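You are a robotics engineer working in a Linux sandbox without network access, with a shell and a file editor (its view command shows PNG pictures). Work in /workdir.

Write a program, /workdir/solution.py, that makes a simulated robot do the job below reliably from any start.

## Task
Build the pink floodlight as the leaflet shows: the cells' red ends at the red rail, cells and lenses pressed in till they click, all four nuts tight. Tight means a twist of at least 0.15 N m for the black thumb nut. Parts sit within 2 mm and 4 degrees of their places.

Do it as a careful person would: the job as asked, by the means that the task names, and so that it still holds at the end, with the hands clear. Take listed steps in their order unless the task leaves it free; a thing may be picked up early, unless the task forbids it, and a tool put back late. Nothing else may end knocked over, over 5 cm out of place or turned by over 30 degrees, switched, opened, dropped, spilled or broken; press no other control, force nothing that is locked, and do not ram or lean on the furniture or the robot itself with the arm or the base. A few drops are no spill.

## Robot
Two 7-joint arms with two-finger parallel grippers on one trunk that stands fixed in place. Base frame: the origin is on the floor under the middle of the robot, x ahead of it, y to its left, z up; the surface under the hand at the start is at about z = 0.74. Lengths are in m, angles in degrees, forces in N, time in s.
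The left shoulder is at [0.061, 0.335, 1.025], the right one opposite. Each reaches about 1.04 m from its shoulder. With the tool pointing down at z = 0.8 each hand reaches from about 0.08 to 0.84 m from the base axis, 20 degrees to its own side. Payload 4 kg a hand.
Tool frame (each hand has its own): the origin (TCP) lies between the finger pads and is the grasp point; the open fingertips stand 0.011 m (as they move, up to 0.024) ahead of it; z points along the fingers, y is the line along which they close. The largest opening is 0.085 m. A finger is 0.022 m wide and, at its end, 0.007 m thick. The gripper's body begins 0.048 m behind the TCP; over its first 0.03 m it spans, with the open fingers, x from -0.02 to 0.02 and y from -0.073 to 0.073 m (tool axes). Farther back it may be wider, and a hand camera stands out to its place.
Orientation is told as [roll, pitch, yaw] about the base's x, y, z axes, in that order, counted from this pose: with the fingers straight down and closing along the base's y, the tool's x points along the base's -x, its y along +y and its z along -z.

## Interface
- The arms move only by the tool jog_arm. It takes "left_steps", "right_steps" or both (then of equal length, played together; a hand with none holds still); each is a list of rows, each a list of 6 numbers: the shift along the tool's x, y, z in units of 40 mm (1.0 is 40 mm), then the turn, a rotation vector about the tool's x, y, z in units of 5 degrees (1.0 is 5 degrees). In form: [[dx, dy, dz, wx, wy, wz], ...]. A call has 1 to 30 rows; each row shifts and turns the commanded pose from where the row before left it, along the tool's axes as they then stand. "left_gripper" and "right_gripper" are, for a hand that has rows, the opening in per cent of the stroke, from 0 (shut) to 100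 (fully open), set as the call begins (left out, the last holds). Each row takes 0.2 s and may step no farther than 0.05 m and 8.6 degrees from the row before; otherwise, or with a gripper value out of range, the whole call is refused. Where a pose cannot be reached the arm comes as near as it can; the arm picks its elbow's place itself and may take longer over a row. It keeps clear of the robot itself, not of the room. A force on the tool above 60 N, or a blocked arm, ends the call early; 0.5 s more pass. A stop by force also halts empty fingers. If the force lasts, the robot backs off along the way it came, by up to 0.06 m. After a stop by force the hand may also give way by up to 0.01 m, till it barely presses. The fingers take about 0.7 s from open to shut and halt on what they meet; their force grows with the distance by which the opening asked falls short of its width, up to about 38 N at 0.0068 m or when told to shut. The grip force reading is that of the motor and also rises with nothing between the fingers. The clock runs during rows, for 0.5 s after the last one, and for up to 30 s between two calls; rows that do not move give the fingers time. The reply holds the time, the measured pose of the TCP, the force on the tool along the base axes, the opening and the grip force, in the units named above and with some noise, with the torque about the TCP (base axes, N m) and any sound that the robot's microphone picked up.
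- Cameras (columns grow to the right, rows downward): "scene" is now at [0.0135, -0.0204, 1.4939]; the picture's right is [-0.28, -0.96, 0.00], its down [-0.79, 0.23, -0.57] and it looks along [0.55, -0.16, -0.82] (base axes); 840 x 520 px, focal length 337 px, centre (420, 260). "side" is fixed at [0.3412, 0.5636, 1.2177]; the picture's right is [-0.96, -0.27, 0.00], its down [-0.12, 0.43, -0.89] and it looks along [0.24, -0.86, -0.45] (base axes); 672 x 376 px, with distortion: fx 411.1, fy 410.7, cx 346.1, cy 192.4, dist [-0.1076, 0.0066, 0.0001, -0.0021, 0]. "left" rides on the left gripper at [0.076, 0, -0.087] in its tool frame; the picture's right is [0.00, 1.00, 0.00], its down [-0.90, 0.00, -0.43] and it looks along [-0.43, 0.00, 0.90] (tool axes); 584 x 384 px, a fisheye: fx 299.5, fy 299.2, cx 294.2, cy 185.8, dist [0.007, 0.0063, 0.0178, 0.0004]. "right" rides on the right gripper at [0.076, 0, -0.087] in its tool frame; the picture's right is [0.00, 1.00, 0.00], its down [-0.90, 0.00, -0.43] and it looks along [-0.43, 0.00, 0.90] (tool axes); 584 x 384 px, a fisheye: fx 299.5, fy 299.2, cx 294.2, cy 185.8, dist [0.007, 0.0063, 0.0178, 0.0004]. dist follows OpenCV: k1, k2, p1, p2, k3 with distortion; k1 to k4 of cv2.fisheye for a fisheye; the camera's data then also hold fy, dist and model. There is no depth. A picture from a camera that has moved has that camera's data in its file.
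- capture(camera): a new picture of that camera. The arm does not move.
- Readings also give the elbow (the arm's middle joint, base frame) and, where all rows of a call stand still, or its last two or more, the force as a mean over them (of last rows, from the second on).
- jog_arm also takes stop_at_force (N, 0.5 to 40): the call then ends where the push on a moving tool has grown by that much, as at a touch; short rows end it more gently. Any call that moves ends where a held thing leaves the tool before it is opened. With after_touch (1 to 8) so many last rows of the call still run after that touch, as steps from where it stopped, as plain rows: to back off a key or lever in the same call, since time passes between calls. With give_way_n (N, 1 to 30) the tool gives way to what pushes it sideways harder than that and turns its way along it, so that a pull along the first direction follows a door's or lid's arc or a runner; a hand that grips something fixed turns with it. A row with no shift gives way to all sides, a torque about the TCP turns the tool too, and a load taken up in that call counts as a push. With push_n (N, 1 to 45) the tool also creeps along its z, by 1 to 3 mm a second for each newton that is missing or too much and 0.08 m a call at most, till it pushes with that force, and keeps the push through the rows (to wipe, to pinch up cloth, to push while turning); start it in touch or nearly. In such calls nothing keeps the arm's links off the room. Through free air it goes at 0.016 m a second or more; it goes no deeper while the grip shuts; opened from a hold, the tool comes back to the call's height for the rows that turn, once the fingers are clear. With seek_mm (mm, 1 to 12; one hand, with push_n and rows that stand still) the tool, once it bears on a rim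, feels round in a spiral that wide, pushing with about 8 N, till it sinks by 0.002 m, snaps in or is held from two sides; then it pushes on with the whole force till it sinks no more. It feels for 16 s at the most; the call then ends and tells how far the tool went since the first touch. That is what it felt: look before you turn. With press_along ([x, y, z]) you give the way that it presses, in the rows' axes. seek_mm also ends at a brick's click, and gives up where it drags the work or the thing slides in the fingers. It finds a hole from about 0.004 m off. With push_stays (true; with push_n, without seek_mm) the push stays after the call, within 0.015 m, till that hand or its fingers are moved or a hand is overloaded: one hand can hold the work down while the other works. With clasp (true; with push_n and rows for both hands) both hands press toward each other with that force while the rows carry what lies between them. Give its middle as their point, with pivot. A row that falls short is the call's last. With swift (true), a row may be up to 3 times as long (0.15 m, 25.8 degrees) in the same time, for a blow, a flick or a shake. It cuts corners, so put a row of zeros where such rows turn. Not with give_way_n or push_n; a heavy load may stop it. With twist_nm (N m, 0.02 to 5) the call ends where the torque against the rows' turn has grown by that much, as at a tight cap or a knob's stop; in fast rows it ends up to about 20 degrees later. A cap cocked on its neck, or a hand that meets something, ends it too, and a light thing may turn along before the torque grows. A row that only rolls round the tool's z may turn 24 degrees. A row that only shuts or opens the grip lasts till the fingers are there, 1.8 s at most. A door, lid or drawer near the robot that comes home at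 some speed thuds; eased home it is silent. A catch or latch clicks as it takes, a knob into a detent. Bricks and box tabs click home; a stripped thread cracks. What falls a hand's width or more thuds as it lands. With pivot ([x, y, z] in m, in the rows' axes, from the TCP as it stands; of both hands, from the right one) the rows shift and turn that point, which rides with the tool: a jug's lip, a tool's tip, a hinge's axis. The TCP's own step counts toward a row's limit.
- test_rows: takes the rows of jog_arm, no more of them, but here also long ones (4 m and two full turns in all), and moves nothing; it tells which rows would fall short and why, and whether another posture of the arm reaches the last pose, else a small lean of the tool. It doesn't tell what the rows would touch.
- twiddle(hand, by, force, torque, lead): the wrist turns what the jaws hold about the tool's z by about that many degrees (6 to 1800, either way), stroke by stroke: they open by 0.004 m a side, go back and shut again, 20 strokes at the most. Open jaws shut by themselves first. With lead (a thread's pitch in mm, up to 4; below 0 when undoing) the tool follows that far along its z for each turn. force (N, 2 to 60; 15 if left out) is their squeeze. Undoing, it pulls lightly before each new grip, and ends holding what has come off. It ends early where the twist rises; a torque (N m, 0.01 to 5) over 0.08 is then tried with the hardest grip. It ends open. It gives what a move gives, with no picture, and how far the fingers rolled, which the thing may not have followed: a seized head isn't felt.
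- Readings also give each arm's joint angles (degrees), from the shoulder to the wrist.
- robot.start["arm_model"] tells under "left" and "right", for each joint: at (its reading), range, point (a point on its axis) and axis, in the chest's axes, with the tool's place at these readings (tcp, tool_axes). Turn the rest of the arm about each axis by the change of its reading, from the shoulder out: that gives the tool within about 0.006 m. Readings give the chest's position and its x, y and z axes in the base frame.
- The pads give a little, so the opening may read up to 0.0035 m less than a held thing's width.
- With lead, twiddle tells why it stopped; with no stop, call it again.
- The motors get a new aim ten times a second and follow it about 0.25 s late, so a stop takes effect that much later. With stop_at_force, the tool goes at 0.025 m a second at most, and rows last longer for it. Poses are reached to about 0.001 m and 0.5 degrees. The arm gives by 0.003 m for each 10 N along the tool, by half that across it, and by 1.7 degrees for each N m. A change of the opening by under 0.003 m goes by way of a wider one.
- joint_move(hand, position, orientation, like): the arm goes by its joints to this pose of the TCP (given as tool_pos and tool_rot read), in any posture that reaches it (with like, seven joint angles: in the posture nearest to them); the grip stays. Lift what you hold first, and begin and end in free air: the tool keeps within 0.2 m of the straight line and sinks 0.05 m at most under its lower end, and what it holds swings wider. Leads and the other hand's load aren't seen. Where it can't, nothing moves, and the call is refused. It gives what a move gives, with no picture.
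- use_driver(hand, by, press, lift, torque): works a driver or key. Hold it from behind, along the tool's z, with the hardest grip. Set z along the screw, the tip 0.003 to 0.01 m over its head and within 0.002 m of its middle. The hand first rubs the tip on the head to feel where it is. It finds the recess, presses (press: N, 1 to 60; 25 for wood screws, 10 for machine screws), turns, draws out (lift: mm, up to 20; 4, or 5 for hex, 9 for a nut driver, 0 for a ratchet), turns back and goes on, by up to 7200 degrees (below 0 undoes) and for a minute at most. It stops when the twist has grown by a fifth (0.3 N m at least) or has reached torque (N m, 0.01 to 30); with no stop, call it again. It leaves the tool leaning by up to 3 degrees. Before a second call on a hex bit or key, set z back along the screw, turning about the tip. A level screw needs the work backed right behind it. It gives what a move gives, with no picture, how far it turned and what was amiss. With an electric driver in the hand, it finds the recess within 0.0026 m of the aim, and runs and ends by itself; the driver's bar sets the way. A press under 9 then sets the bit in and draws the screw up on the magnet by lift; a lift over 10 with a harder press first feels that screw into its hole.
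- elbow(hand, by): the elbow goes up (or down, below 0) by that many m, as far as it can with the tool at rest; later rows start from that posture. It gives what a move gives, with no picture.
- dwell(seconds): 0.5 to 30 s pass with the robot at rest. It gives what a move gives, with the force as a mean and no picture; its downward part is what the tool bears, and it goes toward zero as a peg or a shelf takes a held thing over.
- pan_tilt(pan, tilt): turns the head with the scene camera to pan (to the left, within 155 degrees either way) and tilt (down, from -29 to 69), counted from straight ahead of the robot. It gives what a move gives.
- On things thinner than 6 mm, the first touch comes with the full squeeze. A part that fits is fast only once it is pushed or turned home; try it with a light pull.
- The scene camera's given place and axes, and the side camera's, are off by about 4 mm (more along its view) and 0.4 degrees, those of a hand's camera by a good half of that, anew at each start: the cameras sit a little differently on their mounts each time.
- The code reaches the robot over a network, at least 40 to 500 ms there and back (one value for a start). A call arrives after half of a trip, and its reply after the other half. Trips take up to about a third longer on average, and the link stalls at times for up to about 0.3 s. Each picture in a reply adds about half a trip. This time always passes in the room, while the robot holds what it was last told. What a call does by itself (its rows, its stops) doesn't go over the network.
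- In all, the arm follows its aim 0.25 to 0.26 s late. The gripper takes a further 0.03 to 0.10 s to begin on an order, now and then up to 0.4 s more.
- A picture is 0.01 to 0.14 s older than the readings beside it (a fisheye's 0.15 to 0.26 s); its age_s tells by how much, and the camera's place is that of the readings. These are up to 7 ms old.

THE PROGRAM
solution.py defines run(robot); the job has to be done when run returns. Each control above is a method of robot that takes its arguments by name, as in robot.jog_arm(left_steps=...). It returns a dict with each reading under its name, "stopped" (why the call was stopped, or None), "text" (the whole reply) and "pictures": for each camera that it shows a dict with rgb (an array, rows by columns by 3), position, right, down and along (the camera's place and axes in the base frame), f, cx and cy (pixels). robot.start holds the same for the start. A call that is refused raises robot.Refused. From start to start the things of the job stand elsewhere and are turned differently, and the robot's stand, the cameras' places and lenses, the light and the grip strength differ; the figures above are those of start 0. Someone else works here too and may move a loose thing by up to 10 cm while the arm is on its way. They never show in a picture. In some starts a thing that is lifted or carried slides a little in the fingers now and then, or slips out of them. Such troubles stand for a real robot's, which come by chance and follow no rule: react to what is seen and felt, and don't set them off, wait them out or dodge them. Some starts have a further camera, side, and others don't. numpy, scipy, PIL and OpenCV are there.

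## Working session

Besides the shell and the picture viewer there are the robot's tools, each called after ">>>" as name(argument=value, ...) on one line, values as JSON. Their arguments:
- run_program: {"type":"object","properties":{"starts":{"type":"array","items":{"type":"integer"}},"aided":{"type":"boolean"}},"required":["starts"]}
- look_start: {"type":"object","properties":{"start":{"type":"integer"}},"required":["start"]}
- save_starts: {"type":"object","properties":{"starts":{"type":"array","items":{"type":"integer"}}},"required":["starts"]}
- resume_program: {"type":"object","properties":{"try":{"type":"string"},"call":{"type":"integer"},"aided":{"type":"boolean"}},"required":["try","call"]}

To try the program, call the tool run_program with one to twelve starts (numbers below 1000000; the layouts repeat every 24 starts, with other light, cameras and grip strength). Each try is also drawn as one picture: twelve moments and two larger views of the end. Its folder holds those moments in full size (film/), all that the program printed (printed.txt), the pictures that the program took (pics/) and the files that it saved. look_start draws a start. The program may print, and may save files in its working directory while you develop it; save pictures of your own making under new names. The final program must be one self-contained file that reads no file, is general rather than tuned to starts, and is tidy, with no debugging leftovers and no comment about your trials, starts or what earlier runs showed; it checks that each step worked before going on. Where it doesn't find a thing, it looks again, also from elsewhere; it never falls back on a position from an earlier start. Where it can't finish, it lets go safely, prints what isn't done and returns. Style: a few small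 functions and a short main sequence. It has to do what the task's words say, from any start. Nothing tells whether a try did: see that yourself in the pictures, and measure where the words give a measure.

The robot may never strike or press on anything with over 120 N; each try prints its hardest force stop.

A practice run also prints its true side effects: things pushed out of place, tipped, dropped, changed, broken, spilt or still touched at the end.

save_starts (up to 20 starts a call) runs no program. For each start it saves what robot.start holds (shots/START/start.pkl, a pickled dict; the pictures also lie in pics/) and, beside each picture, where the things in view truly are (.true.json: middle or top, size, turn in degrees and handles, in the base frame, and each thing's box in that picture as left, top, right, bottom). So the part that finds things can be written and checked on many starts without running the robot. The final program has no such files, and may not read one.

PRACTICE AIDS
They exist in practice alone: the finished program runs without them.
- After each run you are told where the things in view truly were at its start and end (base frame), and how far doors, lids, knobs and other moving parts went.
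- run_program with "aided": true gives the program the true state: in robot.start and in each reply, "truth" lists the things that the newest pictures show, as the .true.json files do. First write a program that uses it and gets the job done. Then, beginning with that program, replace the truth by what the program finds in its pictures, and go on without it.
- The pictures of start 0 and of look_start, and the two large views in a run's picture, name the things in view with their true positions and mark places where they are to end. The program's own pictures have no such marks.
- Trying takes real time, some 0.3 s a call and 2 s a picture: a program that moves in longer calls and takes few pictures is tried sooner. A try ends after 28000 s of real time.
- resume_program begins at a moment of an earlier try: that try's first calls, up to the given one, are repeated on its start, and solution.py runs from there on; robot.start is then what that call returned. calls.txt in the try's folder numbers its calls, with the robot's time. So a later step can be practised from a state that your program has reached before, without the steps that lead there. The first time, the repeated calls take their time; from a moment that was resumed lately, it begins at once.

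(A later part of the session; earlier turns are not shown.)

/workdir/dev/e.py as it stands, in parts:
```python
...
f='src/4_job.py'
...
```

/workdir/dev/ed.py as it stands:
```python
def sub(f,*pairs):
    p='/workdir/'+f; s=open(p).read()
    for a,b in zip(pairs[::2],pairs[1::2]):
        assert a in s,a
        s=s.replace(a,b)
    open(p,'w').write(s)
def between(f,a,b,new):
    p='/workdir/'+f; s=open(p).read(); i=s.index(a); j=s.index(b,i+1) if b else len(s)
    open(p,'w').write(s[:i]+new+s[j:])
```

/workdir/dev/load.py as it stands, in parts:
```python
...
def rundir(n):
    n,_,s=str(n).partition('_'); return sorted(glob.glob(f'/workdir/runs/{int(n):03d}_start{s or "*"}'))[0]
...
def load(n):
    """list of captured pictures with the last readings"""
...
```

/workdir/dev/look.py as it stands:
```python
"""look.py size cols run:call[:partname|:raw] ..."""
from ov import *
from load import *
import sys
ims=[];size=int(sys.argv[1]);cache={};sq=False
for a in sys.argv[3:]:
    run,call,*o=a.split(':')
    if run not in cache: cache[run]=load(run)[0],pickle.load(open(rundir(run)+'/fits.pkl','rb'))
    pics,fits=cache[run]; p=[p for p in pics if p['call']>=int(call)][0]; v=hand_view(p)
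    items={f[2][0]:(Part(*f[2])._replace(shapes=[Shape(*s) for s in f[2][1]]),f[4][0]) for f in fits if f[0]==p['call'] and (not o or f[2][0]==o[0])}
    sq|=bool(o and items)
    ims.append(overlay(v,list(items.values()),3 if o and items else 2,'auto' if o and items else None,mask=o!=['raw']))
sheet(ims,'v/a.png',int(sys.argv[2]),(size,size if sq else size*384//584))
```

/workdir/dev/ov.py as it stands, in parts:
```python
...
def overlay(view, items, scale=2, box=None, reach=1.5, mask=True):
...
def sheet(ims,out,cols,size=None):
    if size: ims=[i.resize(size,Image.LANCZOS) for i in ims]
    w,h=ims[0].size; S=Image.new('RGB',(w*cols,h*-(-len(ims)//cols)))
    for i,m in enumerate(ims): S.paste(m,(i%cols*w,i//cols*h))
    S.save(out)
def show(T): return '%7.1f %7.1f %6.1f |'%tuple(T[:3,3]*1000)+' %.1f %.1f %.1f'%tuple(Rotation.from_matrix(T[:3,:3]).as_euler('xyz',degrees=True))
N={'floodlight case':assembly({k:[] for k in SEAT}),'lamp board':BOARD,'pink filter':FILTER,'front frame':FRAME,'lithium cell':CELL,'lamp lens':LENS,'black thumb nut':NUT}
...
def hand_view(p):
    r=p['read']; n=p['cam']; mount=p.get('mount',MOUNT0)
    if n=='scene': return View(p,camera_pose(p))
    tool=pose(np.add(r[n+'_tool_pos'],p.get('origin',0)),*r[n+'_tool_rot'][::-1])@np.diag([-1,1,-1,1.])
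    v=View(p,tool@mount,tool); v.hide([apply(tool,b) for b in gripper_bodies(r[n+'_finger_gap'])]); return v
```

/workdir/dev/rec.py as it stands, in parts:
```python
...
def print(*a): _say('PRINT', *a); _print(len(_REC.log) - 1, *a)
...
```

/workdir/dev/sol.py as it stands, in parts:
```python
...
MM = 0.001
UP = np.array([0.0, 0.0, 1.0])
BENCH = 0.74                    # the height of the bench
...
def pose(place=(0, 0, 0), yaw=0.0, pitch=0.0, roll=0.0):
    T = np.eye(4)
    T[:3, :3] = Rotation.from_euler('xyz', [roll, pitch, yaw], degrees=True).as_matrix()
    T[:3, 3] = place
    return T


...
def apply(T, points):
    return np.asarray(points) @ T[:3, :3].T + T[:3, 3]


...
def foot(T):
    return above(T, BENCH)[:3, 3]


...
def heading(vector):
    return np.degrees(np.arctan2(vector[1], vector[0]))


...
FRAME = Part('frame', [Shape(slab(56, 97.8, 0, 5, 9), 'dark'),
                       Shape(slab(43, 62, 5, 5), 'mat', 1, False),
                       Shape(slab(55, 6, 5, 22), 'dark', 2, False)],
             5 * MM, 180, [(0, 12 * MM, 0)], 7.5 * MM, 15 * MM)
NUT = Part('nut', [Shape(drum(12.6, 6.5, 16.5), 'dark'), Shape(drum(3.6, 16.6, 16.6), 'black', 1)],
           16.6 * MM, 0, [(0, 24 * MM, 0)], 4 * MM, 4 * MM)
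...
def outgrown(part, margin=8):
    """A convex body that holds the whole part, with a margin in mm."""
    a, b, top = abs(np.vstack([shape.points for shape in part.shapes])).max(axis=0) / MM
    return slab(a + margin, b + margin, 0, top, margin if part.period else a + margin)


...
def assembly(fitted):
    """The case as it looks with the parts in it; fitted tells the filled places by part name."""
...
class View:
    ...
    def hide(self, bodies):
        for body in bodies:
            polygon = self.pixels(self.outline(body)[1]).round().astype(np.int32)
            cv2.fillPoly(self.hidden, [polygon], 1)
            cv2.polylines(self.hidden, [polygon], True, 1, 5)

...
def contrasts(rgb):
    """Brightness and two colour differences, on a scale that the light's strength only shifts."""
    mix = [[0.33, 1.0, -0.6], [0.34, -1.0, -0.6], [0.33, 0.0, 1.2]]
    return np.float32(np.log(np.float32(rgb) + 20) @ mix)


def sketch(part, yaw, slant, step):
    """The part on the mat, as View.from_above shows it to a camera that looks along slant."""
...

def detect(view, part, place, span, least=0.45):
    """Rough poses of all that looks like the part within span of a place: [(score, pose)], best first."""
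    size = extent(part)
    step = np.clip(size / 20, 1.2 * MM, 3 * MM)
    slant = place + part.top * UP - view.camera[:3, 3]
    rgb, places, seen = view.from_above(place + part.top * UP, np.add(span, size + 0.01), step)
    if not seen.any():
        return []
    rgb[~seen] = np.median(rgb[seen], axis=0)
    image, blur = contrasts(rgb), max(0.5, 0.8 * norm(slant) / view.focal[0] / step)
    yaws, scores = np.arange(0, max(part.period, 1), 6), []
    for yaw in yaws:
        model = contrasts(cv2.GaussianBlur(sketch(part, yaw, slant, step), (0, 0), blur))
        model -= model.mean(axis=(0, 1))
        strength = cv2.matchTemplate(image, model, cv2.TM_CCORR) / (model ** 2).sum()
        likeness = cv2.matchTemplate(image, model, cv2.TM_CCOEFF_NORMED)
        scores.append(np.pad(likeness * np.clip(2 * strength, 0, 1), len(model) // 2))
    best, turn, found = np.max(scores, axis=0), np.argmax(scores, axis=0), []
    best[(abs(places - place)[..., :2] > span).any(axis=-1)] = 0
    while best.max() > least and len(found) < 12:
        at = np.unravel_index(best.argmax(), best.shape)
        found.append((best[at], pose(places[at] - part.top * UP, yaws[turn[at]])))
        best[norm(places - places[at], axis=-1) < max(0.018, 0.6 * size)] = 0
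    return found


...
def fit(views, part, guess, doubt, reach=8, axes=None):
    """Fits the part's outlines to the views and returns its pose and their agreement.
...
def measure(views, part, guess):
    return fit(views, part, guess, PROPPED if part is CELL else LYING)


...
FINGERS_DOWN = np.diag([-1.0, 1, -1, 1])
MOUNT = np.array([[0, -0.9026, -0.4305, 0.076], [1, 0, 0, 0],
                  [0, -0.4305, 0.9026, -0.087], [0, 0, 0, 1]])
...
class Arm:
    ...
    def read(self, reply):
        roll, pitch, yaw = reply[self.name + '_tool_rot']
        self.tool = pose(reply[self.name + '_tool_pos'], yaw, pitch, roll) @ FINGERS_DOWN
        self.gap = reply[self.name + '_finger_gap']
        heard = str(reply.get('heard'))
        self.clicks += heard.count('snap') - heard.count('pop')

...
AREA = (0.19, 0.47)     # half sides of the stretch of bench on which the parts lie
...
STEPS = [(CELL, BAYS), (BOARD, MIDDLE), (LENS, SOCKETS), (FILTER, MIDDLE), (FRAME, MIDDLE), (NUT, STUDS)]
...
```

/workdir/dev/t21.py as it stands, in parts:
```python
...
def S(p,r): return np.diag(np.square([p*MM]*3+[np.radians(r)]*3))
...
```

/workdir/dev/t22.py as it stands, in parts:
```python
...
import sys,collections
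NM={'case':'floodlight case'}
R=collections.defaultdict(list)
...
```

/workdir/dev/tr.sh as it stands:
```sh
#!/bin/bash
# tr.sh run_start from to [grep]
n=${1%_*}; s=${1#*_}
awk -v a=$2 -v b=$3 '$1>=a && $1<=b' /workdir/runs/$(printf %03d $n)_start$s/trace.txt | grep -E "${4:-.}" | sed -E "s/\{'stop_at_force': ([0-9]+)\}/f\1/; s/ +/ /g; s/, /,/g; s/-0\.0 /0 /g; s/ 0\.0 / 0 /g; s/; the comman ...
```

```bash
cd /workdir && dev/tr.sh 22_17 186 212 'fit (track|seen)|TAKE|PRINT|jog' | cut -c1-150; echo; dev/tr.sh 22_8 301 325 'fit (track|seen)|TAKE|PRINT|jog' | cut -c1-150; grep CAL runs/022*/trace.txt | cut -c10-; dev/tr.sh 22_16 70 82 'fit' | cut -c1-150; python dev/look.py 290 4 22_16:77:cell 22_16:79:cell 22_16:81:cell 22_16:88:cell
```

```text
186 fit track case 681.9 -49.5 740.0 | 0 0 0 q 0.97 d [-0.1 -0.2 0. ] TRUE 681 -50 740 y0 t0
188 jog r t 310.8 f4 [0.7058,-0.0893,0.8028] [-0.2,0.0,-179.7] F [0.8,0.2,0.9] M -0.01 g 0.0219 STOP heard: snap
189 jog r t 312.1 {} [0.7058,-0.0893,0.8027] [-0.2,0.0,-179.7] F [0.7,0.1,-0.1] M 0 g 0.026 heard: pop
193 fit track case 681.7 -50.0 740.0 | 0 0 0 q 0.99 d [-0.1 -0.5 -0. ] TRUE 681 -50 740 y0 t0
193 fit seen_in_place lens 705.6 -89.9 770.0 | 0 0.0 -3.1 q 0.98 d [-0.2 0.1 -0. ] TRUE 706 -89 770 y137 t0
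195 jog r t 322.3 {'stop_at_force': 15.0} [0.7066,-0.0899,0.812] [-0.1,0.1,-179.6] F [-4.1,-2.6,10.8] M -0.01 g 0.0002 
198 fit track case 682.1 -49.1 740.0 | 0 0 0.2 q 0.99 d [ 0.3 0.8 -0. ] TRUE 681 -50 740 y0 t0
200 jog r t 331.3 {'stop_at_force': 15.0} [0.704,-0.0092,0.8125] [-2.4,4.4,-179.6] F [-3.5,-2.3,9.4] M 0.01 g 0.0002 
203 fit track case 681.8 -49.3 740.0 | 0 0 0.1 q 0.97 d [-0.2 -0.2 -0. ] TRUE 681 -50 740 y0 t0
205 jog r t 340.3 {'stop_at_force': 15.0} [0.7062,-0.0485,0.8117] [-0.4,0.2,-179.5] F [-3.7,-2.1,10.1] M 0 g 0.0001 heard: snap
208 fit track case 682.0 -49.5 740.0 | 0 0 0.1 q 0.99 d [ 0.2 -0.2 -0. ] TRUE 681 -50 740 y0 t0

301 fit track case 684.5 -119.3 740.1 | 0 0.0 -0.3 q 0.91 d [-0.1 -0.2 0.1] TRUE 684 -119 740 y-1 t0
303 jog r t 493.2 f4 [0.6613,-0.1588,0.803] [-0.2,0.0,179.9] F [-0.7,-0.5,1.2] M 0 g 0.0217 STOP heard: snap
304 jog r t 494.9 {} [0.6615,-0.1581,0.8028] [0.0,0.0,179.8] F [0.1,0.1,-0.4] M -0.03 g 0.0253 heard: pop
308 fit track case 683.9 -119.4 740.0 | 0 0 -0.4 q 0.97 d [-0.6 -0.1 0. ] TRUE 684 -119 740 y0 t0
308 fit seen_in_place lens 660.3 -158.3 770.0 | 0 0 4.4 q 0.83 d [ 0.7 0.9 -0. ] TRUE 660 -158 770 y15 t0
310 jog r t 505.4 {'stop_at_force': 15.0} [0.66,-0.1592,0.8117] [0.1,0.2,179.7] F [-5.1,-2.5,12.6] M -0.04 g 0 
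313 fit track case 684.0 -119.6 740.0 | 0 0 -0.4 q 0.96 d [ 0.1 -0.2 0. ] TRUE 684 -119 740 y0 t0
315 jog r t 514.1 {'stop_at_force': 15.0} [0.6608,-0.0786,0.8118] [0.0,0.1,179.8] F [-2.7,-1.7,10.4] M 0.01 g 0.0002 
318 fit track case 684.2 -119.2 740.0 | 0 0 -0.4 q 0.96 d [0.2 0.3 0. ] TRUE 684 -119 740 y0 t0
320 jog r t 523.0 {'stop_at_force': 15.0} [0.6609,-0.1191,0.812] [0.1,0.4,179.7] F [-1.7,-2.4,10.1] M -0.02 g 0 heard: snap
323 fit track case 684.2 -119.5 740.0 | 0 0 -0.4 q 0.94 d [ 0. -0.2 0. ] TRUE 684 -119 740 y0 t0
start0/trace.txt: 15 CAL left -1.6 0.2 0.1 | -0.1 -0.1 -0.0
start0/trace.txt: 28 CAL right 0.3 0.2 0.1 | 0.1 0.1 -0.2
start10/trace.txt: 15 CAL left 1.4 1.7 -3.0 | -0.0 0.1 -0.1
start10/trace.txt: 28 CAL right 1.3 1.3 -0.0 | -0.2 0.1 0.1
start11/trace.txt: 15 CAL left -0.5 0.1 -1.0 | 0.0 0.0 -0.1
start11/trace.txt: 28 CAL right 1.6 0.1 1.7 | -0.0 -0.2 -0.1
start14/trace.txt: 15 CAL left 0.7 -1.4 -0.8 | 0.1 0.1 0.1
start14/trace.txt: 28 CAL right -1.3 1.1 -4.6 | -0.1 0.1 -0.2
start15/trace.txt: 15 CAL left 4.1 3.0 -5.7 | 0.1 0.1 0.1
start15/trace.txt: 28 CAL right 2.5 0.7 1.5 | -0.0 0.2 0.1
start16/trace.txt: 15 CAL left -0.6 -0.5 -2.3 | -0.0 -0.1 0.1
start16/trace.txt: 28 CAL right -1.0 2.6 -0.4 | 0.1 0.2 -0.0
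start17/trace.txt: 15 CAL left 3.9 -1.5 -1.8 | 0.0 -0.1 -0.1
start17/trace.txt: 28 CAL right 1.8 1.3 0.8 | -0.1 -0.1 -0.1
start19/trace.txt: 15 CAL left 0.0 0.3 -0.7 | -0.3 0.1 -0.3
start19/trace.txt: 28 CAL right 0.7 -1.4 -3.1 | 0.0 0.0 0.1
start2/trace.txt: 15 CAL left 0.2 2.0 0.5 | -0.1 -0.0 -0.0
start2/trace.txt: 28 CAL right 2.9 1.7 -2.7 | 0.1 0.0 0.0
start6/trace.txt: 15 CAL left -0.8 3.6 -0.2 | 0.1 -0.0 0.0
start6/trace.txt: 28 CAL right -0.2 1.0 5.1 | 0.1 0.0 -0.1
start8/trace.txt: 15 CAL left 0.3 0.6 -3.9 | 0.1 0.0 -0.1
start8/trace.txt: 28 CAL right 2.5 2.4 2.4 | 0.1 0.1 0.1
start9/trace.txt: 15 CAL left 0.4 -1.5 1.6 | 0.1 0.1 -0.2
start9/trace.txt: 28 CAL right 1.4 -0.9 1.2 | 0.0 -0.0 0.4
 73 fit track case 683.3 -122.5 740.0 | 0 0.1 -0.1 q 0.84 d [0.6 0.5 0. ] TRUE 683 -123 740 y0 t0
 73 fit seen_in_place cell 683.2 -160.3 748.0 | 0 0.0 -0.2 q 1.00 d [-0.1 0.2 0. ] TRUE 683 -161 744 y-1 t46
 79 fit examine cell 520.2 208.7 743.0 | 0 1.1 -142.6 q 0.89 d [-0.5 -0.5 3.3] TRUE 520 208 737 y37 t129
 81 fit take cell 520.2 208.7 742.9 | 0 1.2 -142.6 q 0.86 d [ 0. -0. -0.2] TRUE 520 208 737 y37 t129
```

View /workdir/v/a.png

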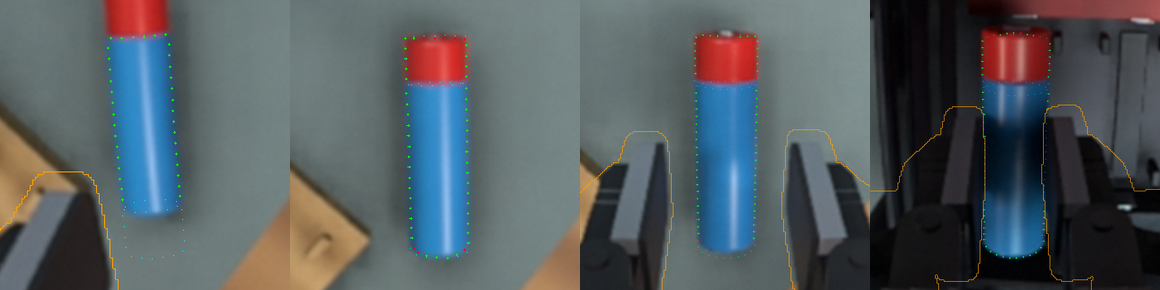

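```bash
cd /workdir && cat > dev/t23.py <<'E'
from ov import *
from load import *
import sys
log=pickle.load(open('runs/022_start16/log.pkl','rb'))
for c in (77,79,81,86,88,94,100,106):
    r=log[c][2]; p=r['pictures']['left']; tp=np.array(log[c-1][2]['left_tool_pos'])
    t=min([t for t in r['truth'] if 'cell' in t['name']],key=lambda t:norm(tp-t['centre']))
    print(c,'tool',tp*1000,log[c-1][2]['left_tool_rot'],'cell-tool',(t['centre']-tp)*1000,t['yaw'],t['tilt'],t['foot_top_z'],'age',p.get('age_s'),'t',log[c-1][2]['time'],r.get('taken'))
for d in sorted(glob.glob('runs/02[12]*')):
    log=pickle.load(open(d+'/log.pkl','rb')); fits=pickle.load(open(d+'/fits.pkl','rb'))
    dd={'left':[],'right':[]};ages=[]
    for c,(n,kw,r) in enumerate(log):
        if n=='capture' and kw['camera']!='scene':
            a=kw['camera']; p=r['pictures'][a]; q=log[c-1][2]; T=pose(q[a+'_tool_pos'],*q[a+'_tool_rot'][::-1])@FINGERS_DOWN
            dd[a].append(np.r_[p['position']-(T@MOUNT)[:3,3]]*1000); ages.append(p['age_s'])
    e=np.concatenate([norm(np.array(v)-np.median(v,0),axis=1) for v in dd.values()])
    print(d[5:],'age',np.mean(ages).round(2),'cam-reading p50,90,max',np.percentile(e,[50,90,100]),'cell z',[(who[0],round(float(T[2,3])*1000-740,1)) for c,who,part,g,(T,q) in fits if who in('examine','take') and part[0]=='cell' and T[2,3]<.746])
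E
python dev/t23.py | sed "s/'//g"
```

```text
77 tool [484.6 261.  862.5] [-0.1, 15.0, 36.0] cell-tool [  35.4  -53.  -113.5] -53.0 129 [0.737, 0.762] age 0.179 t 155.7 
79 tool [526.3 210.3 862.4] [0.0, 15.0, 36.1] cell-tool [  -6.3   -2.3 -113.4] -53.0 129 [0.737, 0.762] age 0.185 t 157.3 
81 tool [524.3 212.  798. ] [0.0, 14.0, 37.5] cell-tool [ -4.3  -4.  -49. ] -53.0 129 [0.737, 0.762] age 0.194 t 159.1 
86 tool [678.6 -86.7 863.4] [-6.1, 15.1, 178.4] cell-tool [  7.4   1.7 -24.4] 88.0 136 [0.826, 0.852] age 0.197 t 169.2 
88 tool [680.8 -87.  816.2] [-5.7, 12.3, 179.4] cell-tool [  5.2   2.  -24.2] 92.0 136 [0.778, 0.805] age 0.184 t 170.6 
94 tool [682.6 -87.7 814. ] [-5.6, 12.3, 179.4] cell-tool [  5.4   1.7 -23. ] 74.0 131 [0.771, 0.812] age 0.203 t 180.6 
100 tool [682.3 -88.7 813.9] [-5.6, 12.3, 178.9] cell-tool [  5.7   2.7 -22.9] 77.0 130 [0.773, 0.81] age 0.179 t 190.6 
106 tool [682.4 -86.3 808.9] [-5.3, 7.9, 178.8] cell-tool [  3.6   2.3 -22.9] 82.0 130 [0.77, 0.802] age 0.186 t 201.9 
021_start3 age 0.2 cam-reading p50,90,max [0.33 0.64 1.28] cell z [(e, 0.2), (t, 0.9), (e, 5.8), (t, 5.9), (e, 1.5), (t, 1.5)]
022_start0 age 0.21 cam-reading p50,90,max [0.4  0.77 1.27] cell z [(e, 1.2), (t, 1.1), (e, 0.9), (t, 1.3)]
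022_start10 age 0.17 cam-reading p50,90,max [0.41 0.74 1.35] cell z [(e, 0.2), (t, -0.0), (e, 1.2), (t, 0.0)]
022_start11 age 0.2 cam-reading p50,90,max [0.35 0.7  1.32] cell z [(e, 1.5), (t, 1.6), (e, 1.5), (t, 1.7), (e, 1.9), (t, 1.1), (e, 0.2), (t, 0.8)]
022_start14 age 0.2 cam-reading p50,90,max [0.32 0.55 0.9 ] cell z [(e, -1.3), (t, 0.4), (e, -0.6), (t, 1.8), (e, 1.5), (t, 0.9), (e, 1.5), (t, 1.3)]
022_start15 age 0.21 cam-reading p50,90,max [0.31 0.57 1.48] cell z [(e, 1.8), (t, 4.0), (e, 3.0), (t, 2.1), (e, 0.8), (t, 1.3)]
022_start16 age 0.21 cam-reading p50,90,max [0.3  0.56 1.19] cell z [(e, -1.2), (t, -0.5), (e, 1.4), (t, 1.5), (e, 3.0), (t, 2.9), (e, -0.4), (t, 0.3), (e, 3.8), (t, 3.7), (e, 1.1), (t, 1.6)]
022_start17 age 0.19 cam-reading p50,90,max [0.36 0.57 1.24] cell z [(e, 3.3), (t, 3.0), (e, -0.1), (t, 0.5), (e, 2.4), (t, 3.1)]
022_start19 age 0.24 cam-reading p50,90,max [0.32 0.58 1.49] cell z [(e, 1.0), (t, 2.2), (e, 1.6), (t, 1.8)]
022_start2 age 0.22 cam-reading p50,90,max [0.38 0.69 1.1 ] cell z [(e, 1.5), (t, 0.8)]
022_start6 age 0.17 cam-reading p50,90,max [0.37 0.62 1.61] cell z [(e, 1.0), (t, 1.1)]
022_start8 age 0.21 cam-reading p50,90,max [0.33 0.62 0.95] cell z [(e, 0.3), (t, -0.3), (e, 0.6), (t, -0.1)]
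022_start9 age 0.21 cam-reading p50,90,max [0.37 0.66 1.36] cell z [(e, 2.2), (t, 1.5), (e, 0.9), (t, 0.5)]
```

```bash
cd /workdir && cat > dev/t24.py <<'E'
"""true in-hand slides, and the error of the kept/slid fits"""
from ov import *
from load import *
import sys,collections
NM={'board':'lamp board','filter':'pink filter','frame':'front frame','cell':'lithium cell','lens':'lamp lens','nut':'black thumb nut'}
H={'board':8.5,'filter':6.5,'frame':11,'cell':9,'lens':9,'nut':8}
R=collections.defaultdict(list)
for d in sorted(glob.glob(f'runs/{sys.argv[1]}*')):
    log=pickle.load(open(d+'/log.pkl','rb')); fits=pickle.load(open(d+'/fits.pkl','rb')); reg=collections.defaultdict(list)
    for c,who,part,g,(T,q) in fits:
        if who in('regard','take'): reg[c].append((who,part[0],T,q))
    def true(c,name,T):
        l=[t for t in log[c][2].get('truth',[]) if t['name']==NM[name] and norm(t['centre']-T[:3,3])<.03]
        return np.array(l[0]['centre']) if l else None
    for c,l in sorted(reg.items()):
        who,name,T,q=l[0]; arm=log[c][1]['camera']; P=lambda r:pose(r[arm+'_tool_pos'],*r[arm+'_tool_rot'][::-1])@FINGERS_DOWN
        t=true(c,name,T)
        if who=='take':
            h0=None if t is None or 'time' not in log[c+3][2] else apply(inv(P(log[c+3][2])),t); first=True; continue
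        if t is None or h0 is None: continue
        tool=P(log[c-1][2]); h=apply(inv(tool),t); e=[(apply(inv(tool)@f[2],H[name]*MM*UP)-h)*1000 for f in l]
        R[name].append(np.r_[(h-h0)*1000,e[0],e[-1]])
        adopt=len(l)>1 and l[1][3]>q+.15
        if first and (norm(h-h0)>2.2*MM or adopt) and not (name=='board' and d.endswith('022_start11')): print(d[5:],c,name,'slide',((h-h0)*1000).round(1),'kept',e[0].round(1),'%.2f'%q,'slid',e[-1].round(1),'%.2f'%l[-1][3],'ADOPT'*int(adopt))
        first=False
for n,v in R.items(): print(n,len(v),'median',np.median(v,0),'\n   mad',1.5*np.median(abs(v-np.median(v,0)),0))
E
python dev/t24.py '02[12]'
```

```text
022_start14 396 nut slide [ 0.2  2.4 -0.1] kept [-0.5  0.5  0.4] 0.68 slid [-2.5  0.5  3.2] 0.55 
022_start14 418 nut slide [ 0.1 -0.6 -0.4] kept [0.3 0.5 0.3] 0.78 slid [-1.4  0.5  2.3] 0.93 ADOPT
022_start15 365 nut slide [-1.  -2.1 -0.5] kept [-0.5  0.5  0.3] 0.72 slid [-1.5  0.4  1.7] 0.69 
022_start16 86 cell slide [0.9 0.5 0.1] kept [-0.  -0.5 -2.9] 0.61 slid [-3.8 -0.5  2.4] 0.83 ADOPT
022_start17 70 cell slide [ 0.2  1.4 -0.2] kept [-0.3  0.3 -0.4] 0.79 slid [ 0.2  0.3 -1.7] 1.00 ADOPT
022_start19 95 cell slide [ 0.6  1.5 -0.9] kept [-3.1 -0.7  0.6] 0.83 slid [ 0.2 -0.7  0.1] 0.98 ADOPT
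022_start2 204 lens slide [ 0.9  1.7 -0.1] kept [-0.5 -0.3 -0.1] 0.71 slid [-0.7 -0.3  1.2] 0.88 ADOPT
022_start2 248 lens slide [-0.  -1.4  0.4] kept [ 0.1  0.6 -0.9] 0.51 slid [-0.3  0.6  0.7] 0.66 ADOPT
022_start2 316 nut slide [-0.4 -0.5 -1. ] kept [-0.6  0.3  0.6] 0.48 slid [-1.3  0.3  2.1] 0.67 ADOPT
022_start6 71 cell slide [-0.1  1.1  2.3] kept [-0.4 -0.4 -2.7] 0.53 slid [ 0.7 -0.2 -2.5] 0.90 ADOPT
022_start6 422 nut slide [ 0.7 -0.1 -0.7] kept [-0.8 -0.   0.5] 0.51 slid [-1.7 -0.1  2. ] 0.69 ADOPT
022_start6 444 nut slide [ 0.6 -0.4 -0.9] kept [-0.8 -0.1  0.7] 0.55 slid [-1.1 -0.1  1.6] 0.78 ADOPT
022_start6 466 nut slide [ 0.6 -0.1 -0.2] kept [-0.6 -0.   0.4] 0.48 slid [-0.9  0.   1.2] 0.69 ADOPT
022_start6 488 nut slide [-0.1 -0.6 -0.3] kept [0.1 0.2 0.1] 0.45 slid [-0.9  0.1  1.7] 0.73 ADOPT
022_start8 93 cell slide [-0.2  1.6  0.4] kept [ 0.5 -0.2 -0.4] 0.73 slid [ 0.7 -0.1 -1.8] 0.98 ADOPT
022_start8 360 frame slide [ 0.3 -2.5 -0.1] kept [-0.7  0.4 -0.4] 0.84 slid [-0.6  0.4 -0.5] 0.84 
cell 85 median [-0.01 -0.01 -0.04  0.09  0.32 -0.92 -0.12  0.22 -0.12] 
   mad [0.42 0.71 0.43 1.11 0.33 1.36 1.3  0.35 2.13]
board 66 median [-0.22  0.13 -0.55  0.2   0.16 -0.34  0.19  0.16 -0.33] 
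   mad [0.33 0.6  0.52 0.43 0.32 0.38 0.42 0.32 0.39]
lens 144 median [ 0.01  0.03 -0.04  0.03  0.18 -0.15 -7.7   0.22  9.41] 
   mad [0.4  0.57 0.39 0.35 0.39 0.45 1.51 0.43 1.79]
filter 24 median [-0.2   0.35 -0.11  0.23  0.17 -0.47  0.2   0.18 -0.31] 
   mad [0.44 0.58 0.36 0.41 0.34 0.31 0.46 0.34 0.35]
frame 27 median [ 0.   -0.6  -0.13 -0.07  0.19 -0.18 -0.18  0.19 -0.06] 
   mad [0.45 1.65 0.31 0.6  0.36 0.38 0.58 0.36 0.43]
nut 64 median [ 0.01  0.17 -0.6  -0.34  0.22  0.62 -1.45  0.25  2.06] 
   mad [0.5  0.75 0.43 0.31 0.34 0.38 0.66 0.33 0.73]
```

```bash
cd /workdir && dev/tr.sh 22_9 278 328 | cut -c1-150; cat > dev/fl2.py <<'E'
from ov import *
from load import *
import sys
for c,who,part,g,(T,q) in pickle.load(open(rundir(sys.argv[1])+'/fits.pkl','rb')):
    if int(sys.argv[2])<=c<=int(sys.argv[3]): print(c,who,part[0],show(T),'%.2f'%q)
E
python dev/fl2.py 22_9 284 328; python dev/look.py 584 2 22_9:285:raw 22_9:287
```

```text
278 jog r t 464.2 f4 [0.6834,-0.0515,0.8182] [0.1,0.0,-95.1] F [-0.8,-0.9,-0.3] M 0 g 0.0058 STOP
278 lower True 0.7
283 fit track case 683.3 -50.8 740.0 | 0 0 -5.1 q 0.92 d [0.1 0.4 0. ] TRUE 683 -51 740 y-5 t0
283 fit seen_in_place filter 683.4 -51.3 789.0 | 0 0 -5.2 q 0.94 d [ 0.1 -0.5 0. ] TRUE 683 -52 789 y-5 t0
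328 PRINT no frame was found within reach; trying again
291 recognise frame   743.0   216.5  740.0 | -0.0 -0.0 -2.6 0.97
303 recognise frame   742.8   216.2  740.0 | -0.0 0.0 -2.6 0.99
321 recognise frame   743.0   216.5  740.0 | -0.0 0.0 -2.7 0.99
```

View /workdir/v/a.png

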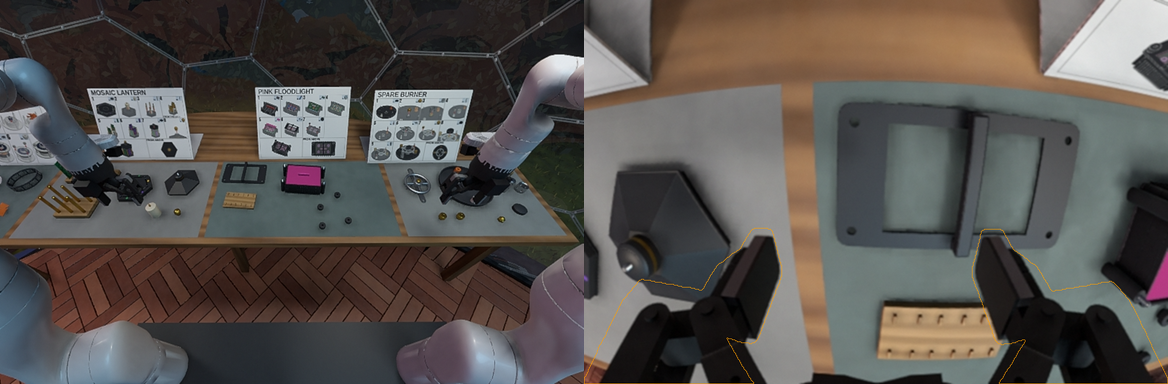

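```bash
cd /workdir && cat > dev/t25.py <<'E'
from ov import *
from load import *
pics,log=load('22_9'); T=pose((.743,.2165,.74),-2.6); ims=[]
for p in pics:
    if p['call']==285: print([(round(float(s),2),show(R)) for s,R in detect(hand_view(p),FRAME,p['state']['middle'],AREA)])
    if p['call'] in(287,289,291,293,305):
        v=hand_view(p); print(p['call'],[(round(float(s),2),show(R)) for s,R in detect(v,FRAME,foot(T),.04,.1)],measure([v],FRAME,T)[1]); ims.append(overlay(v,[(FRAME,T)],1))
ims.append(Image.fromarray(sketch(FRAME,0,np.array([0,0,-1.]),3*MM)))
sheet(ims,'v/a.png',3,(380,250))
E
python dev/t25.py
```

```text
[(0.7, '  756.4   220.0  740.0 | 0.0 0.0 0.0')]
287 [(0.44, '  748.5   219.0  740.0 | 0.0 0.0 0.0')] 0.8159509202453987
289 [(0.38, '  748.5   216.0  740.0 | 0.0 0.0 0.0')] 0.9038461538461539
291 [(0.5, '  745.5   216.0  740.0 | 0.0 0.0 0.0')] 0.9731182795698925
293 [(0.44, '  745.5   213.0  740.0 | 0.0 0.0 174.0')] 0.8579881656804734
305 [(0.44, '  745.5   213.0  740.0 | 0.0 0.0 174.0')] 0.8922155688622755
```

View /workdir/v/a.png

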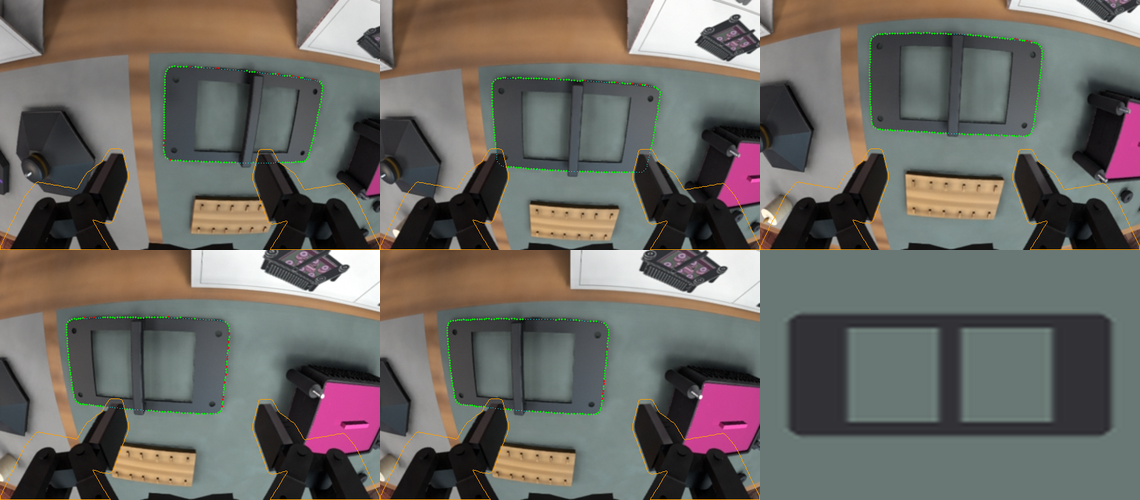

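```bash
cd /workdir
cp dev/sol.py dev/sol_old.py; cd dev; cat > e.py <<'E'
from ed import *
f='src/2_vision.py'
between(f,'    for yaw in yaws:\n','    best, turn, found','''    for yaw in yaws:
        drawing = sketch(part, yaw, slant, step)
        near = ndimage.distance_transform_edt((drawing == drawing[0, 0]).all(axis=-1)) < 9 * MM / step
        model = contrasts(cv2.GaussianBlur(drawing, (0, 0), blur))
        scores.append(np.pad(likeness(image, model, near), len(model) // 2))
''')
sub(f,'def detect(','''def likeness(image, model, mask):
    """How well the masked model correlates with the image at each place; faint matches count less."""
    def sweep(image, kernel=np.float32(mask)):
        return cv2.matchTemplate(image, kernel, cv2.TM_CCORR)

    model = (model - model[mask].mean(axis=0)) * mask[..., None]
    match, power = sweep(image, model), (model ** 2).sum()
    spread = sweep((image ** 2).sum(axis=-1)) - sum(sweep(one) ** 2 for one in cv2.split(image)) / mask.sum()
    return match / np.sqrt(power * np.maximum(spread, power / 4))


def detect(''')
E
python e.py; cd ..; dev/mk.sh dev/rec.py; cat > dev/t26.py <<'E'
from ov import *
from load import *
import sol_old,collections,random,time,sys
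random.seed(1); R=collections.defaultdict(list); S=collections.defaultdict(list); tt=[0,0]
for d in sorted(glob.glob('runs/02[12]*')+glob.glob('runs/017*')):
    pics,log=load(d[5:8]+'_'+d.split('start')[1]); cnt=collections.Counter()
    for p in pics:
        lying=[t for t in p['truth'] or [] if t['name'] in N and t['foot_top_z'][0]<.745+.01*('cell' in t['name']) and (p['state']['case'] is None or 'case' in t['name'] or norm(t['centre'][:2]-p['state']['case'][:2,3])>.06)]
        if p['cam']=='scene':
            f=p['state']['fitted']; part=next((q for q,pl in STEPS if len(f[q.name])<len(pl)),None) if p['state']['case'] is not None else N['floodlight case']
            if part is None or cnt[part.name,'s']: continue
            cnt[part.name,'s']+=1; v=hand_view(p); tr=[np.array(t['centre'][:2]) for t in lying if N[t['name']].name==part.name]
            if not tr: continue
            row=[]
            for k,det in enumerate((sol_old.detect,detect)):
                t0=time.time(); D=det(v,part,p['state']['middle'],AREA,.2); tt[k]+=time.time()-t0
                hit=[max([s for s,T in D if norm(T[:2,3]-c)<.03],default=0) for c in tr]; false=sorted([s for s,T in D if all(norm(T[:2,3]-c)>.03 for c in tr)]+[0,0])[-1-(part is NUT)]
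                row+=[min(hit),false,min(hit)-false]
            S[part.name].append(row); continue
        r=p['read']; a=p['cam']
        if r[a+'_finger_gap']<.08 or p['call']<30: continue
        for t in lying:
            part=N[t['name']]
            if norm(np.subtract(t['centre'],r[a+'_tool_pos'])[:2])<.075 and cnt[part.name]<3 and (part.name!='case' or p['call']<40):
                cnt[part.name]+=1; v=hand_view(p); c=np.r_[t['centre'][:2],BENCH]
                R[part.name].append([max([s for s,T in det(v,part,c,.04,.15) if norm(T[:3,3]-c)<.012],default=0) for det in(sol_old.detect,detect)])
for n,v in R.items(): print('hand',n,len(v),'old',np.percentile(np.array(v)[:,0],[0,5,50]),'new',np.percentile(np.array(v)[:,1],[0,5,50]))
for n,v in S.items(): v=np.array(v); print('scene',n,len(v),'min hit',v[:,[0,3]].min(0),'median hit',np.median(v[:,[0,3]],0),'median false',np.median(v[:,[1,4]],0),'outranked',(v[:,[2,5]]<0).sum(0))
print(tt)
E
python dev/t26.py
```

```text
hand case 40 old [0.71 0.72 0.75] new [0.58 0.59 0.62]
hand cell 63 old [0.18 0.78 0.9 ] new [0.35 0.8  0.91]
hand board 43 old [0.4  0.56 0.66] new [0.54 0.58 0.67]
hand lens 60 old [0.36 0.66 0.87] new [0.36 0.68 0.87]
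hand nut 60 old [0.63 0.67 0.75] new [0.63 0.68 0.74]
hand filter 35 old [0.75 0.8  0.93] new [0.65 0.71 0.92]
hand frame 49 old [0.35 0.39 0.5 ] new [0.48 0.51 0.58]
scene case 21 min hit [0.75 0.74] median hit [0.77 0.77] median false [0.59 0.42] outranked [0 0]
scene cell 21 min hit [0.55 0.64] median hit [0.69 0.79] median false [0.48 0.68] outranked [1 2]
scene board 21 min hit [0.66 0.62] median hit [0.72 0.71] median false [0.   0.29] outranked [0 0]
scene lens 20 min hit [0.73 0.73] median hit [0.9 0.9] median false [0.66 0.67] outranked [0 0]
scene filter 19 min hit [0.91 0.92] median hit [0.97 0.95] median false [0.39 0.34] outranked [0 0]
scene frame 18 min hit [0.69 0.79] median hit [0.73 0.86] median false [0.38 0.35] outranked [0 0]
scene nut 17 min hit [0.78 0.77] median hit [0.84 0.84] median false [0.72 0.72] outranked [0 0]
[152.8758225440979, 121.17676115036011]
```

```bash
cd /workdir && cat dev/dims.py | head -40; cat > dev/t27.py <<'E'
"""case tracking while a flat part is held"""
from ov import *
from load import *
import collections
R=collections.defaultdict(list)
for d in sorted(glob.glob('runs/02[12]*')):
    pics,log=load(d[5:8]+'_'+d.split('start')[1]); fits=pickle.load(open(d+'/fits.pkl','rb')); reg={}; n=collections.Counter()
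    for c,who,part,g,(T,q) in fits:
        if who=='regard' and c not in reg and part[0] in('board','filter','frame'): reg[c]=(part[0],T)
    for p in pics:
        if p['call'] in reg:
            name,T=reg[p['call']]; n[name]+=1
            if n[name]>2: continue
            part=globals()[name.upper()]; v=hand_view(p); v.hide([apply(T,outgrown(part,1))]); s=p['state']
            C,q=fit([v],assembly(s['fitted']),s['case'],(3,3,.1,.1,.1,3),6); t=[t for t in p['truth'] if 'case' in t['name']][0]
            R[name,n[name]].append('%s:%.2f(%.1f,%.1f,%.1f)'%(d.split('start')[1],q,*((C[:2,3]-t['centre'][:2])*1000),heading(C[:3,0])-heading(s['case'][:3,0])))
for k,v in R.items(): print(k,*v)
E
python dev/t27.py
```

```text
from ov import *
def sdist(view,body,px):
    c=view.outline(body)[0]
    P=view.pixels(np.vstack([np.linspace(a,b,max(1,int(norm(a-b)/.006)),endpoint=False) for a,b in zip(c[:-1],c[1:])]+[c[-1:]]))
    a,d=P[:-1],np.diff(P,axis=0); r=px[:,None]-a; t=np.clip((r*d).sum(2)/((d*d).sum(1)+1e-12),0,1); e=r-t[...,None]*d
    k=norm(e,axis=2).argmin(1); e=e[np.arange(len(k)),k]; return norm(e,axis=1)*np.sign(e[:,0]*d[k,1]-e[:,1]*d[k,0])
def edges_by_shape(view,part,T,reach):
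    out=[]
    for i,s in enumerate(part.shapes):
        if s.traced:
            for e in find_edges(view,part._replace(shapes=[x._replace(traced=j==i) for j,x in enumerate(part.shapes)]),T,reach):
                if len(e.pixels): out.append((i,e.pixels))
    return out
def refit(groups,p0,reaches=(5,3,2),mount=True,free=(0,1,5)):
    """groups: [(maker(params)->Part, T, views)]"""
    names=list(p0); n=len(names); x=np.r_[list(p0.values()),np.zeros(6+len(free)*len(groups))].astype(float); x0=x.copy()
    cams={id(v):v.camera for g in groups for v in g[2]}
    def each(x):
        p=dict(zip(names,x))
        for k,(mk,T,views) in enumerate(groups):
            d=np.zeros(6); d[list(free)]=x[n+6+len(free)*k:][:len(free)]; part=mk(p)
            for v in views:
                v.camera=cams[id(v)]@nudge(x[n:n+6]); yield v,part,T@nudge(d)
    for reach in reaches:
        E=[edges_by_shape(v,part,T,reach) for v,part,T in each(x)]
        def res(x): return np.concatenate([sdist(v,apply(T,part.shapes[i].points),px) for (v,part,T),e in zip(each(x),E) for i,px in e]+[(x-x0)*.05,x[n:n+6]*(0 if mount else 100)])
        s=least_squares(res,x,loss='cauchy',f_scale=reach/4,diff_step=None,max_nfev=12); x=s.x
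    print({k:round(float(v),2) for k,v in zip(names,x)},'mount',x[n:n+6].round(2),'pose',x[n+6:][:9].round(2),'med',np.median(abs(s.fun)).round(2))
    return list(each(x))
('board', 1) 3:0.61(0.5,-2.2,0.0) 0:0.63(0.7,-3.0,0.2) 10:0.58(0.6,-3.7,-0.1) 11:0.29(2.0,-11.1,3.4) 14:0.95(0.0,-0.2,-0.1) 15:0.78(0.1,0.2,0.0) 16:0.47(2.9,-1.8,1.7) 17:0.59(-0.2,-2.7,0.0) 19:0.70(-0.2,-0.1,-0.1) 2:0.51(0.3,-0.5,-0.0) 6:0.85(0.0,-0.4,-0.1) 8:0.60(-0.6,-2.7,-0.4) 9:0.69(-0.4,-0.2,-0.1)
('board', 2) 3:0.50(1.4,-0.8,2.1) 0:0.57(0.7,-2.8,0.1) 10:0.66(-0.6,-0.7,-0.0) 11:0.31(-1.0,-12.4,2.1) 14:0.90(0.8,-0.0,-0.1) 15:0.74(-0.2,0.1,-0.0) 16:0.59(-0.3,-2.7,-0.1) 17:0.71(-0.7,-0.9,0.0) 19:0.68(-0.5,-0.4,-0.0) 2:0.92(-0.1,-0.7,-0.0) 6:0.52(0.3,-2.3,0.1) 8:0.57(-0.2,-2.4,-0.3) 9:0.59(-0.1,-0.5,-0.1)
('filter', 1) 3:0.95(-0.4,0.0,0.0) 0:0.63(0.2,-3.5,-0.1) 10:0.58(-0.1,-3.0,0.0) 14:0.80(-1.7,-1.1,1.2) 15:0.74(0.1,-0.4,-0.2) 16:0.69(0.2,0.2,0.0) 17:0.60(-0.1,-2.3,-0.0) 19:0.70(-0.0,-0.2,0.6) 2:0.87(0.5,-0.1,-0.1) 6:0.87(0.3,0.3,-0.1) 8:0.74(0.2,-0.3,-0.0) 9:0.59(0.1,-3.3,0.1)
('filter', 2) 3:0.89(0.1,0.4,-0.0) 0:0.70(0.2,-0.4,-0.1) 10:0.64(-0.3,-0.4,-0.1) 14:0.89(-0.3,-0.4,-0.1) 15:0.70(-0.6,-0.7,-0.1) 16:0.66(-0.1,0.2,-0.0) 17:0.66(-0.3,0.1,-0.1) 19:0.69(-0.5,-0.1,0.1) 2:0.82(0.4,0.1,-0.0) 6:0.83(0.2,0.4,-0.1) 8:0.56(0.8,-2.4,0.0) 9:0.34(-2.3,-1.1,-1.6)
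('frame', 1) 3:0.00(-0.0,0.2,0.0) 0:0.00(0.0,-0.4,0.0) 10:0.00(-0.3,-0.5,0.0) 14:0.00(-0.9,0.2,0.0) 15:0.00(-0.3,-0.1,0.0) 16:0.00(0.1,0.6,0.0) 17:0.00(-0.8,0.0,0.0) 19:0.00(-0.4,0.1,0.0) 2:0.00(0.2,0.5,0.0) 6:0.00(0.2,0.2,0.0) 8:0.00(-0.0,-0.6,0.0)
('frame', 2) 3:0.00(-0.0,0.2,0.0) 0:0.00(0.0,-0.4,0.0) 10:0.00(-0.3,-0.5,0.0) 14:0.00(-0.9,0.2,0.0) 15:0.00(-0.3,-0.1,0.0) 16:0.00(0.1,0.6,0.0) 17:0.00(-0.8,0.0,0.0) 19:0.00(-0.4,0.1,0.0) 2:0.00(0.2,0.5,0.0) 6:0.00(0.2,0.2,0.0) 8:0.00(-0.0,-0.6,0.0)
```

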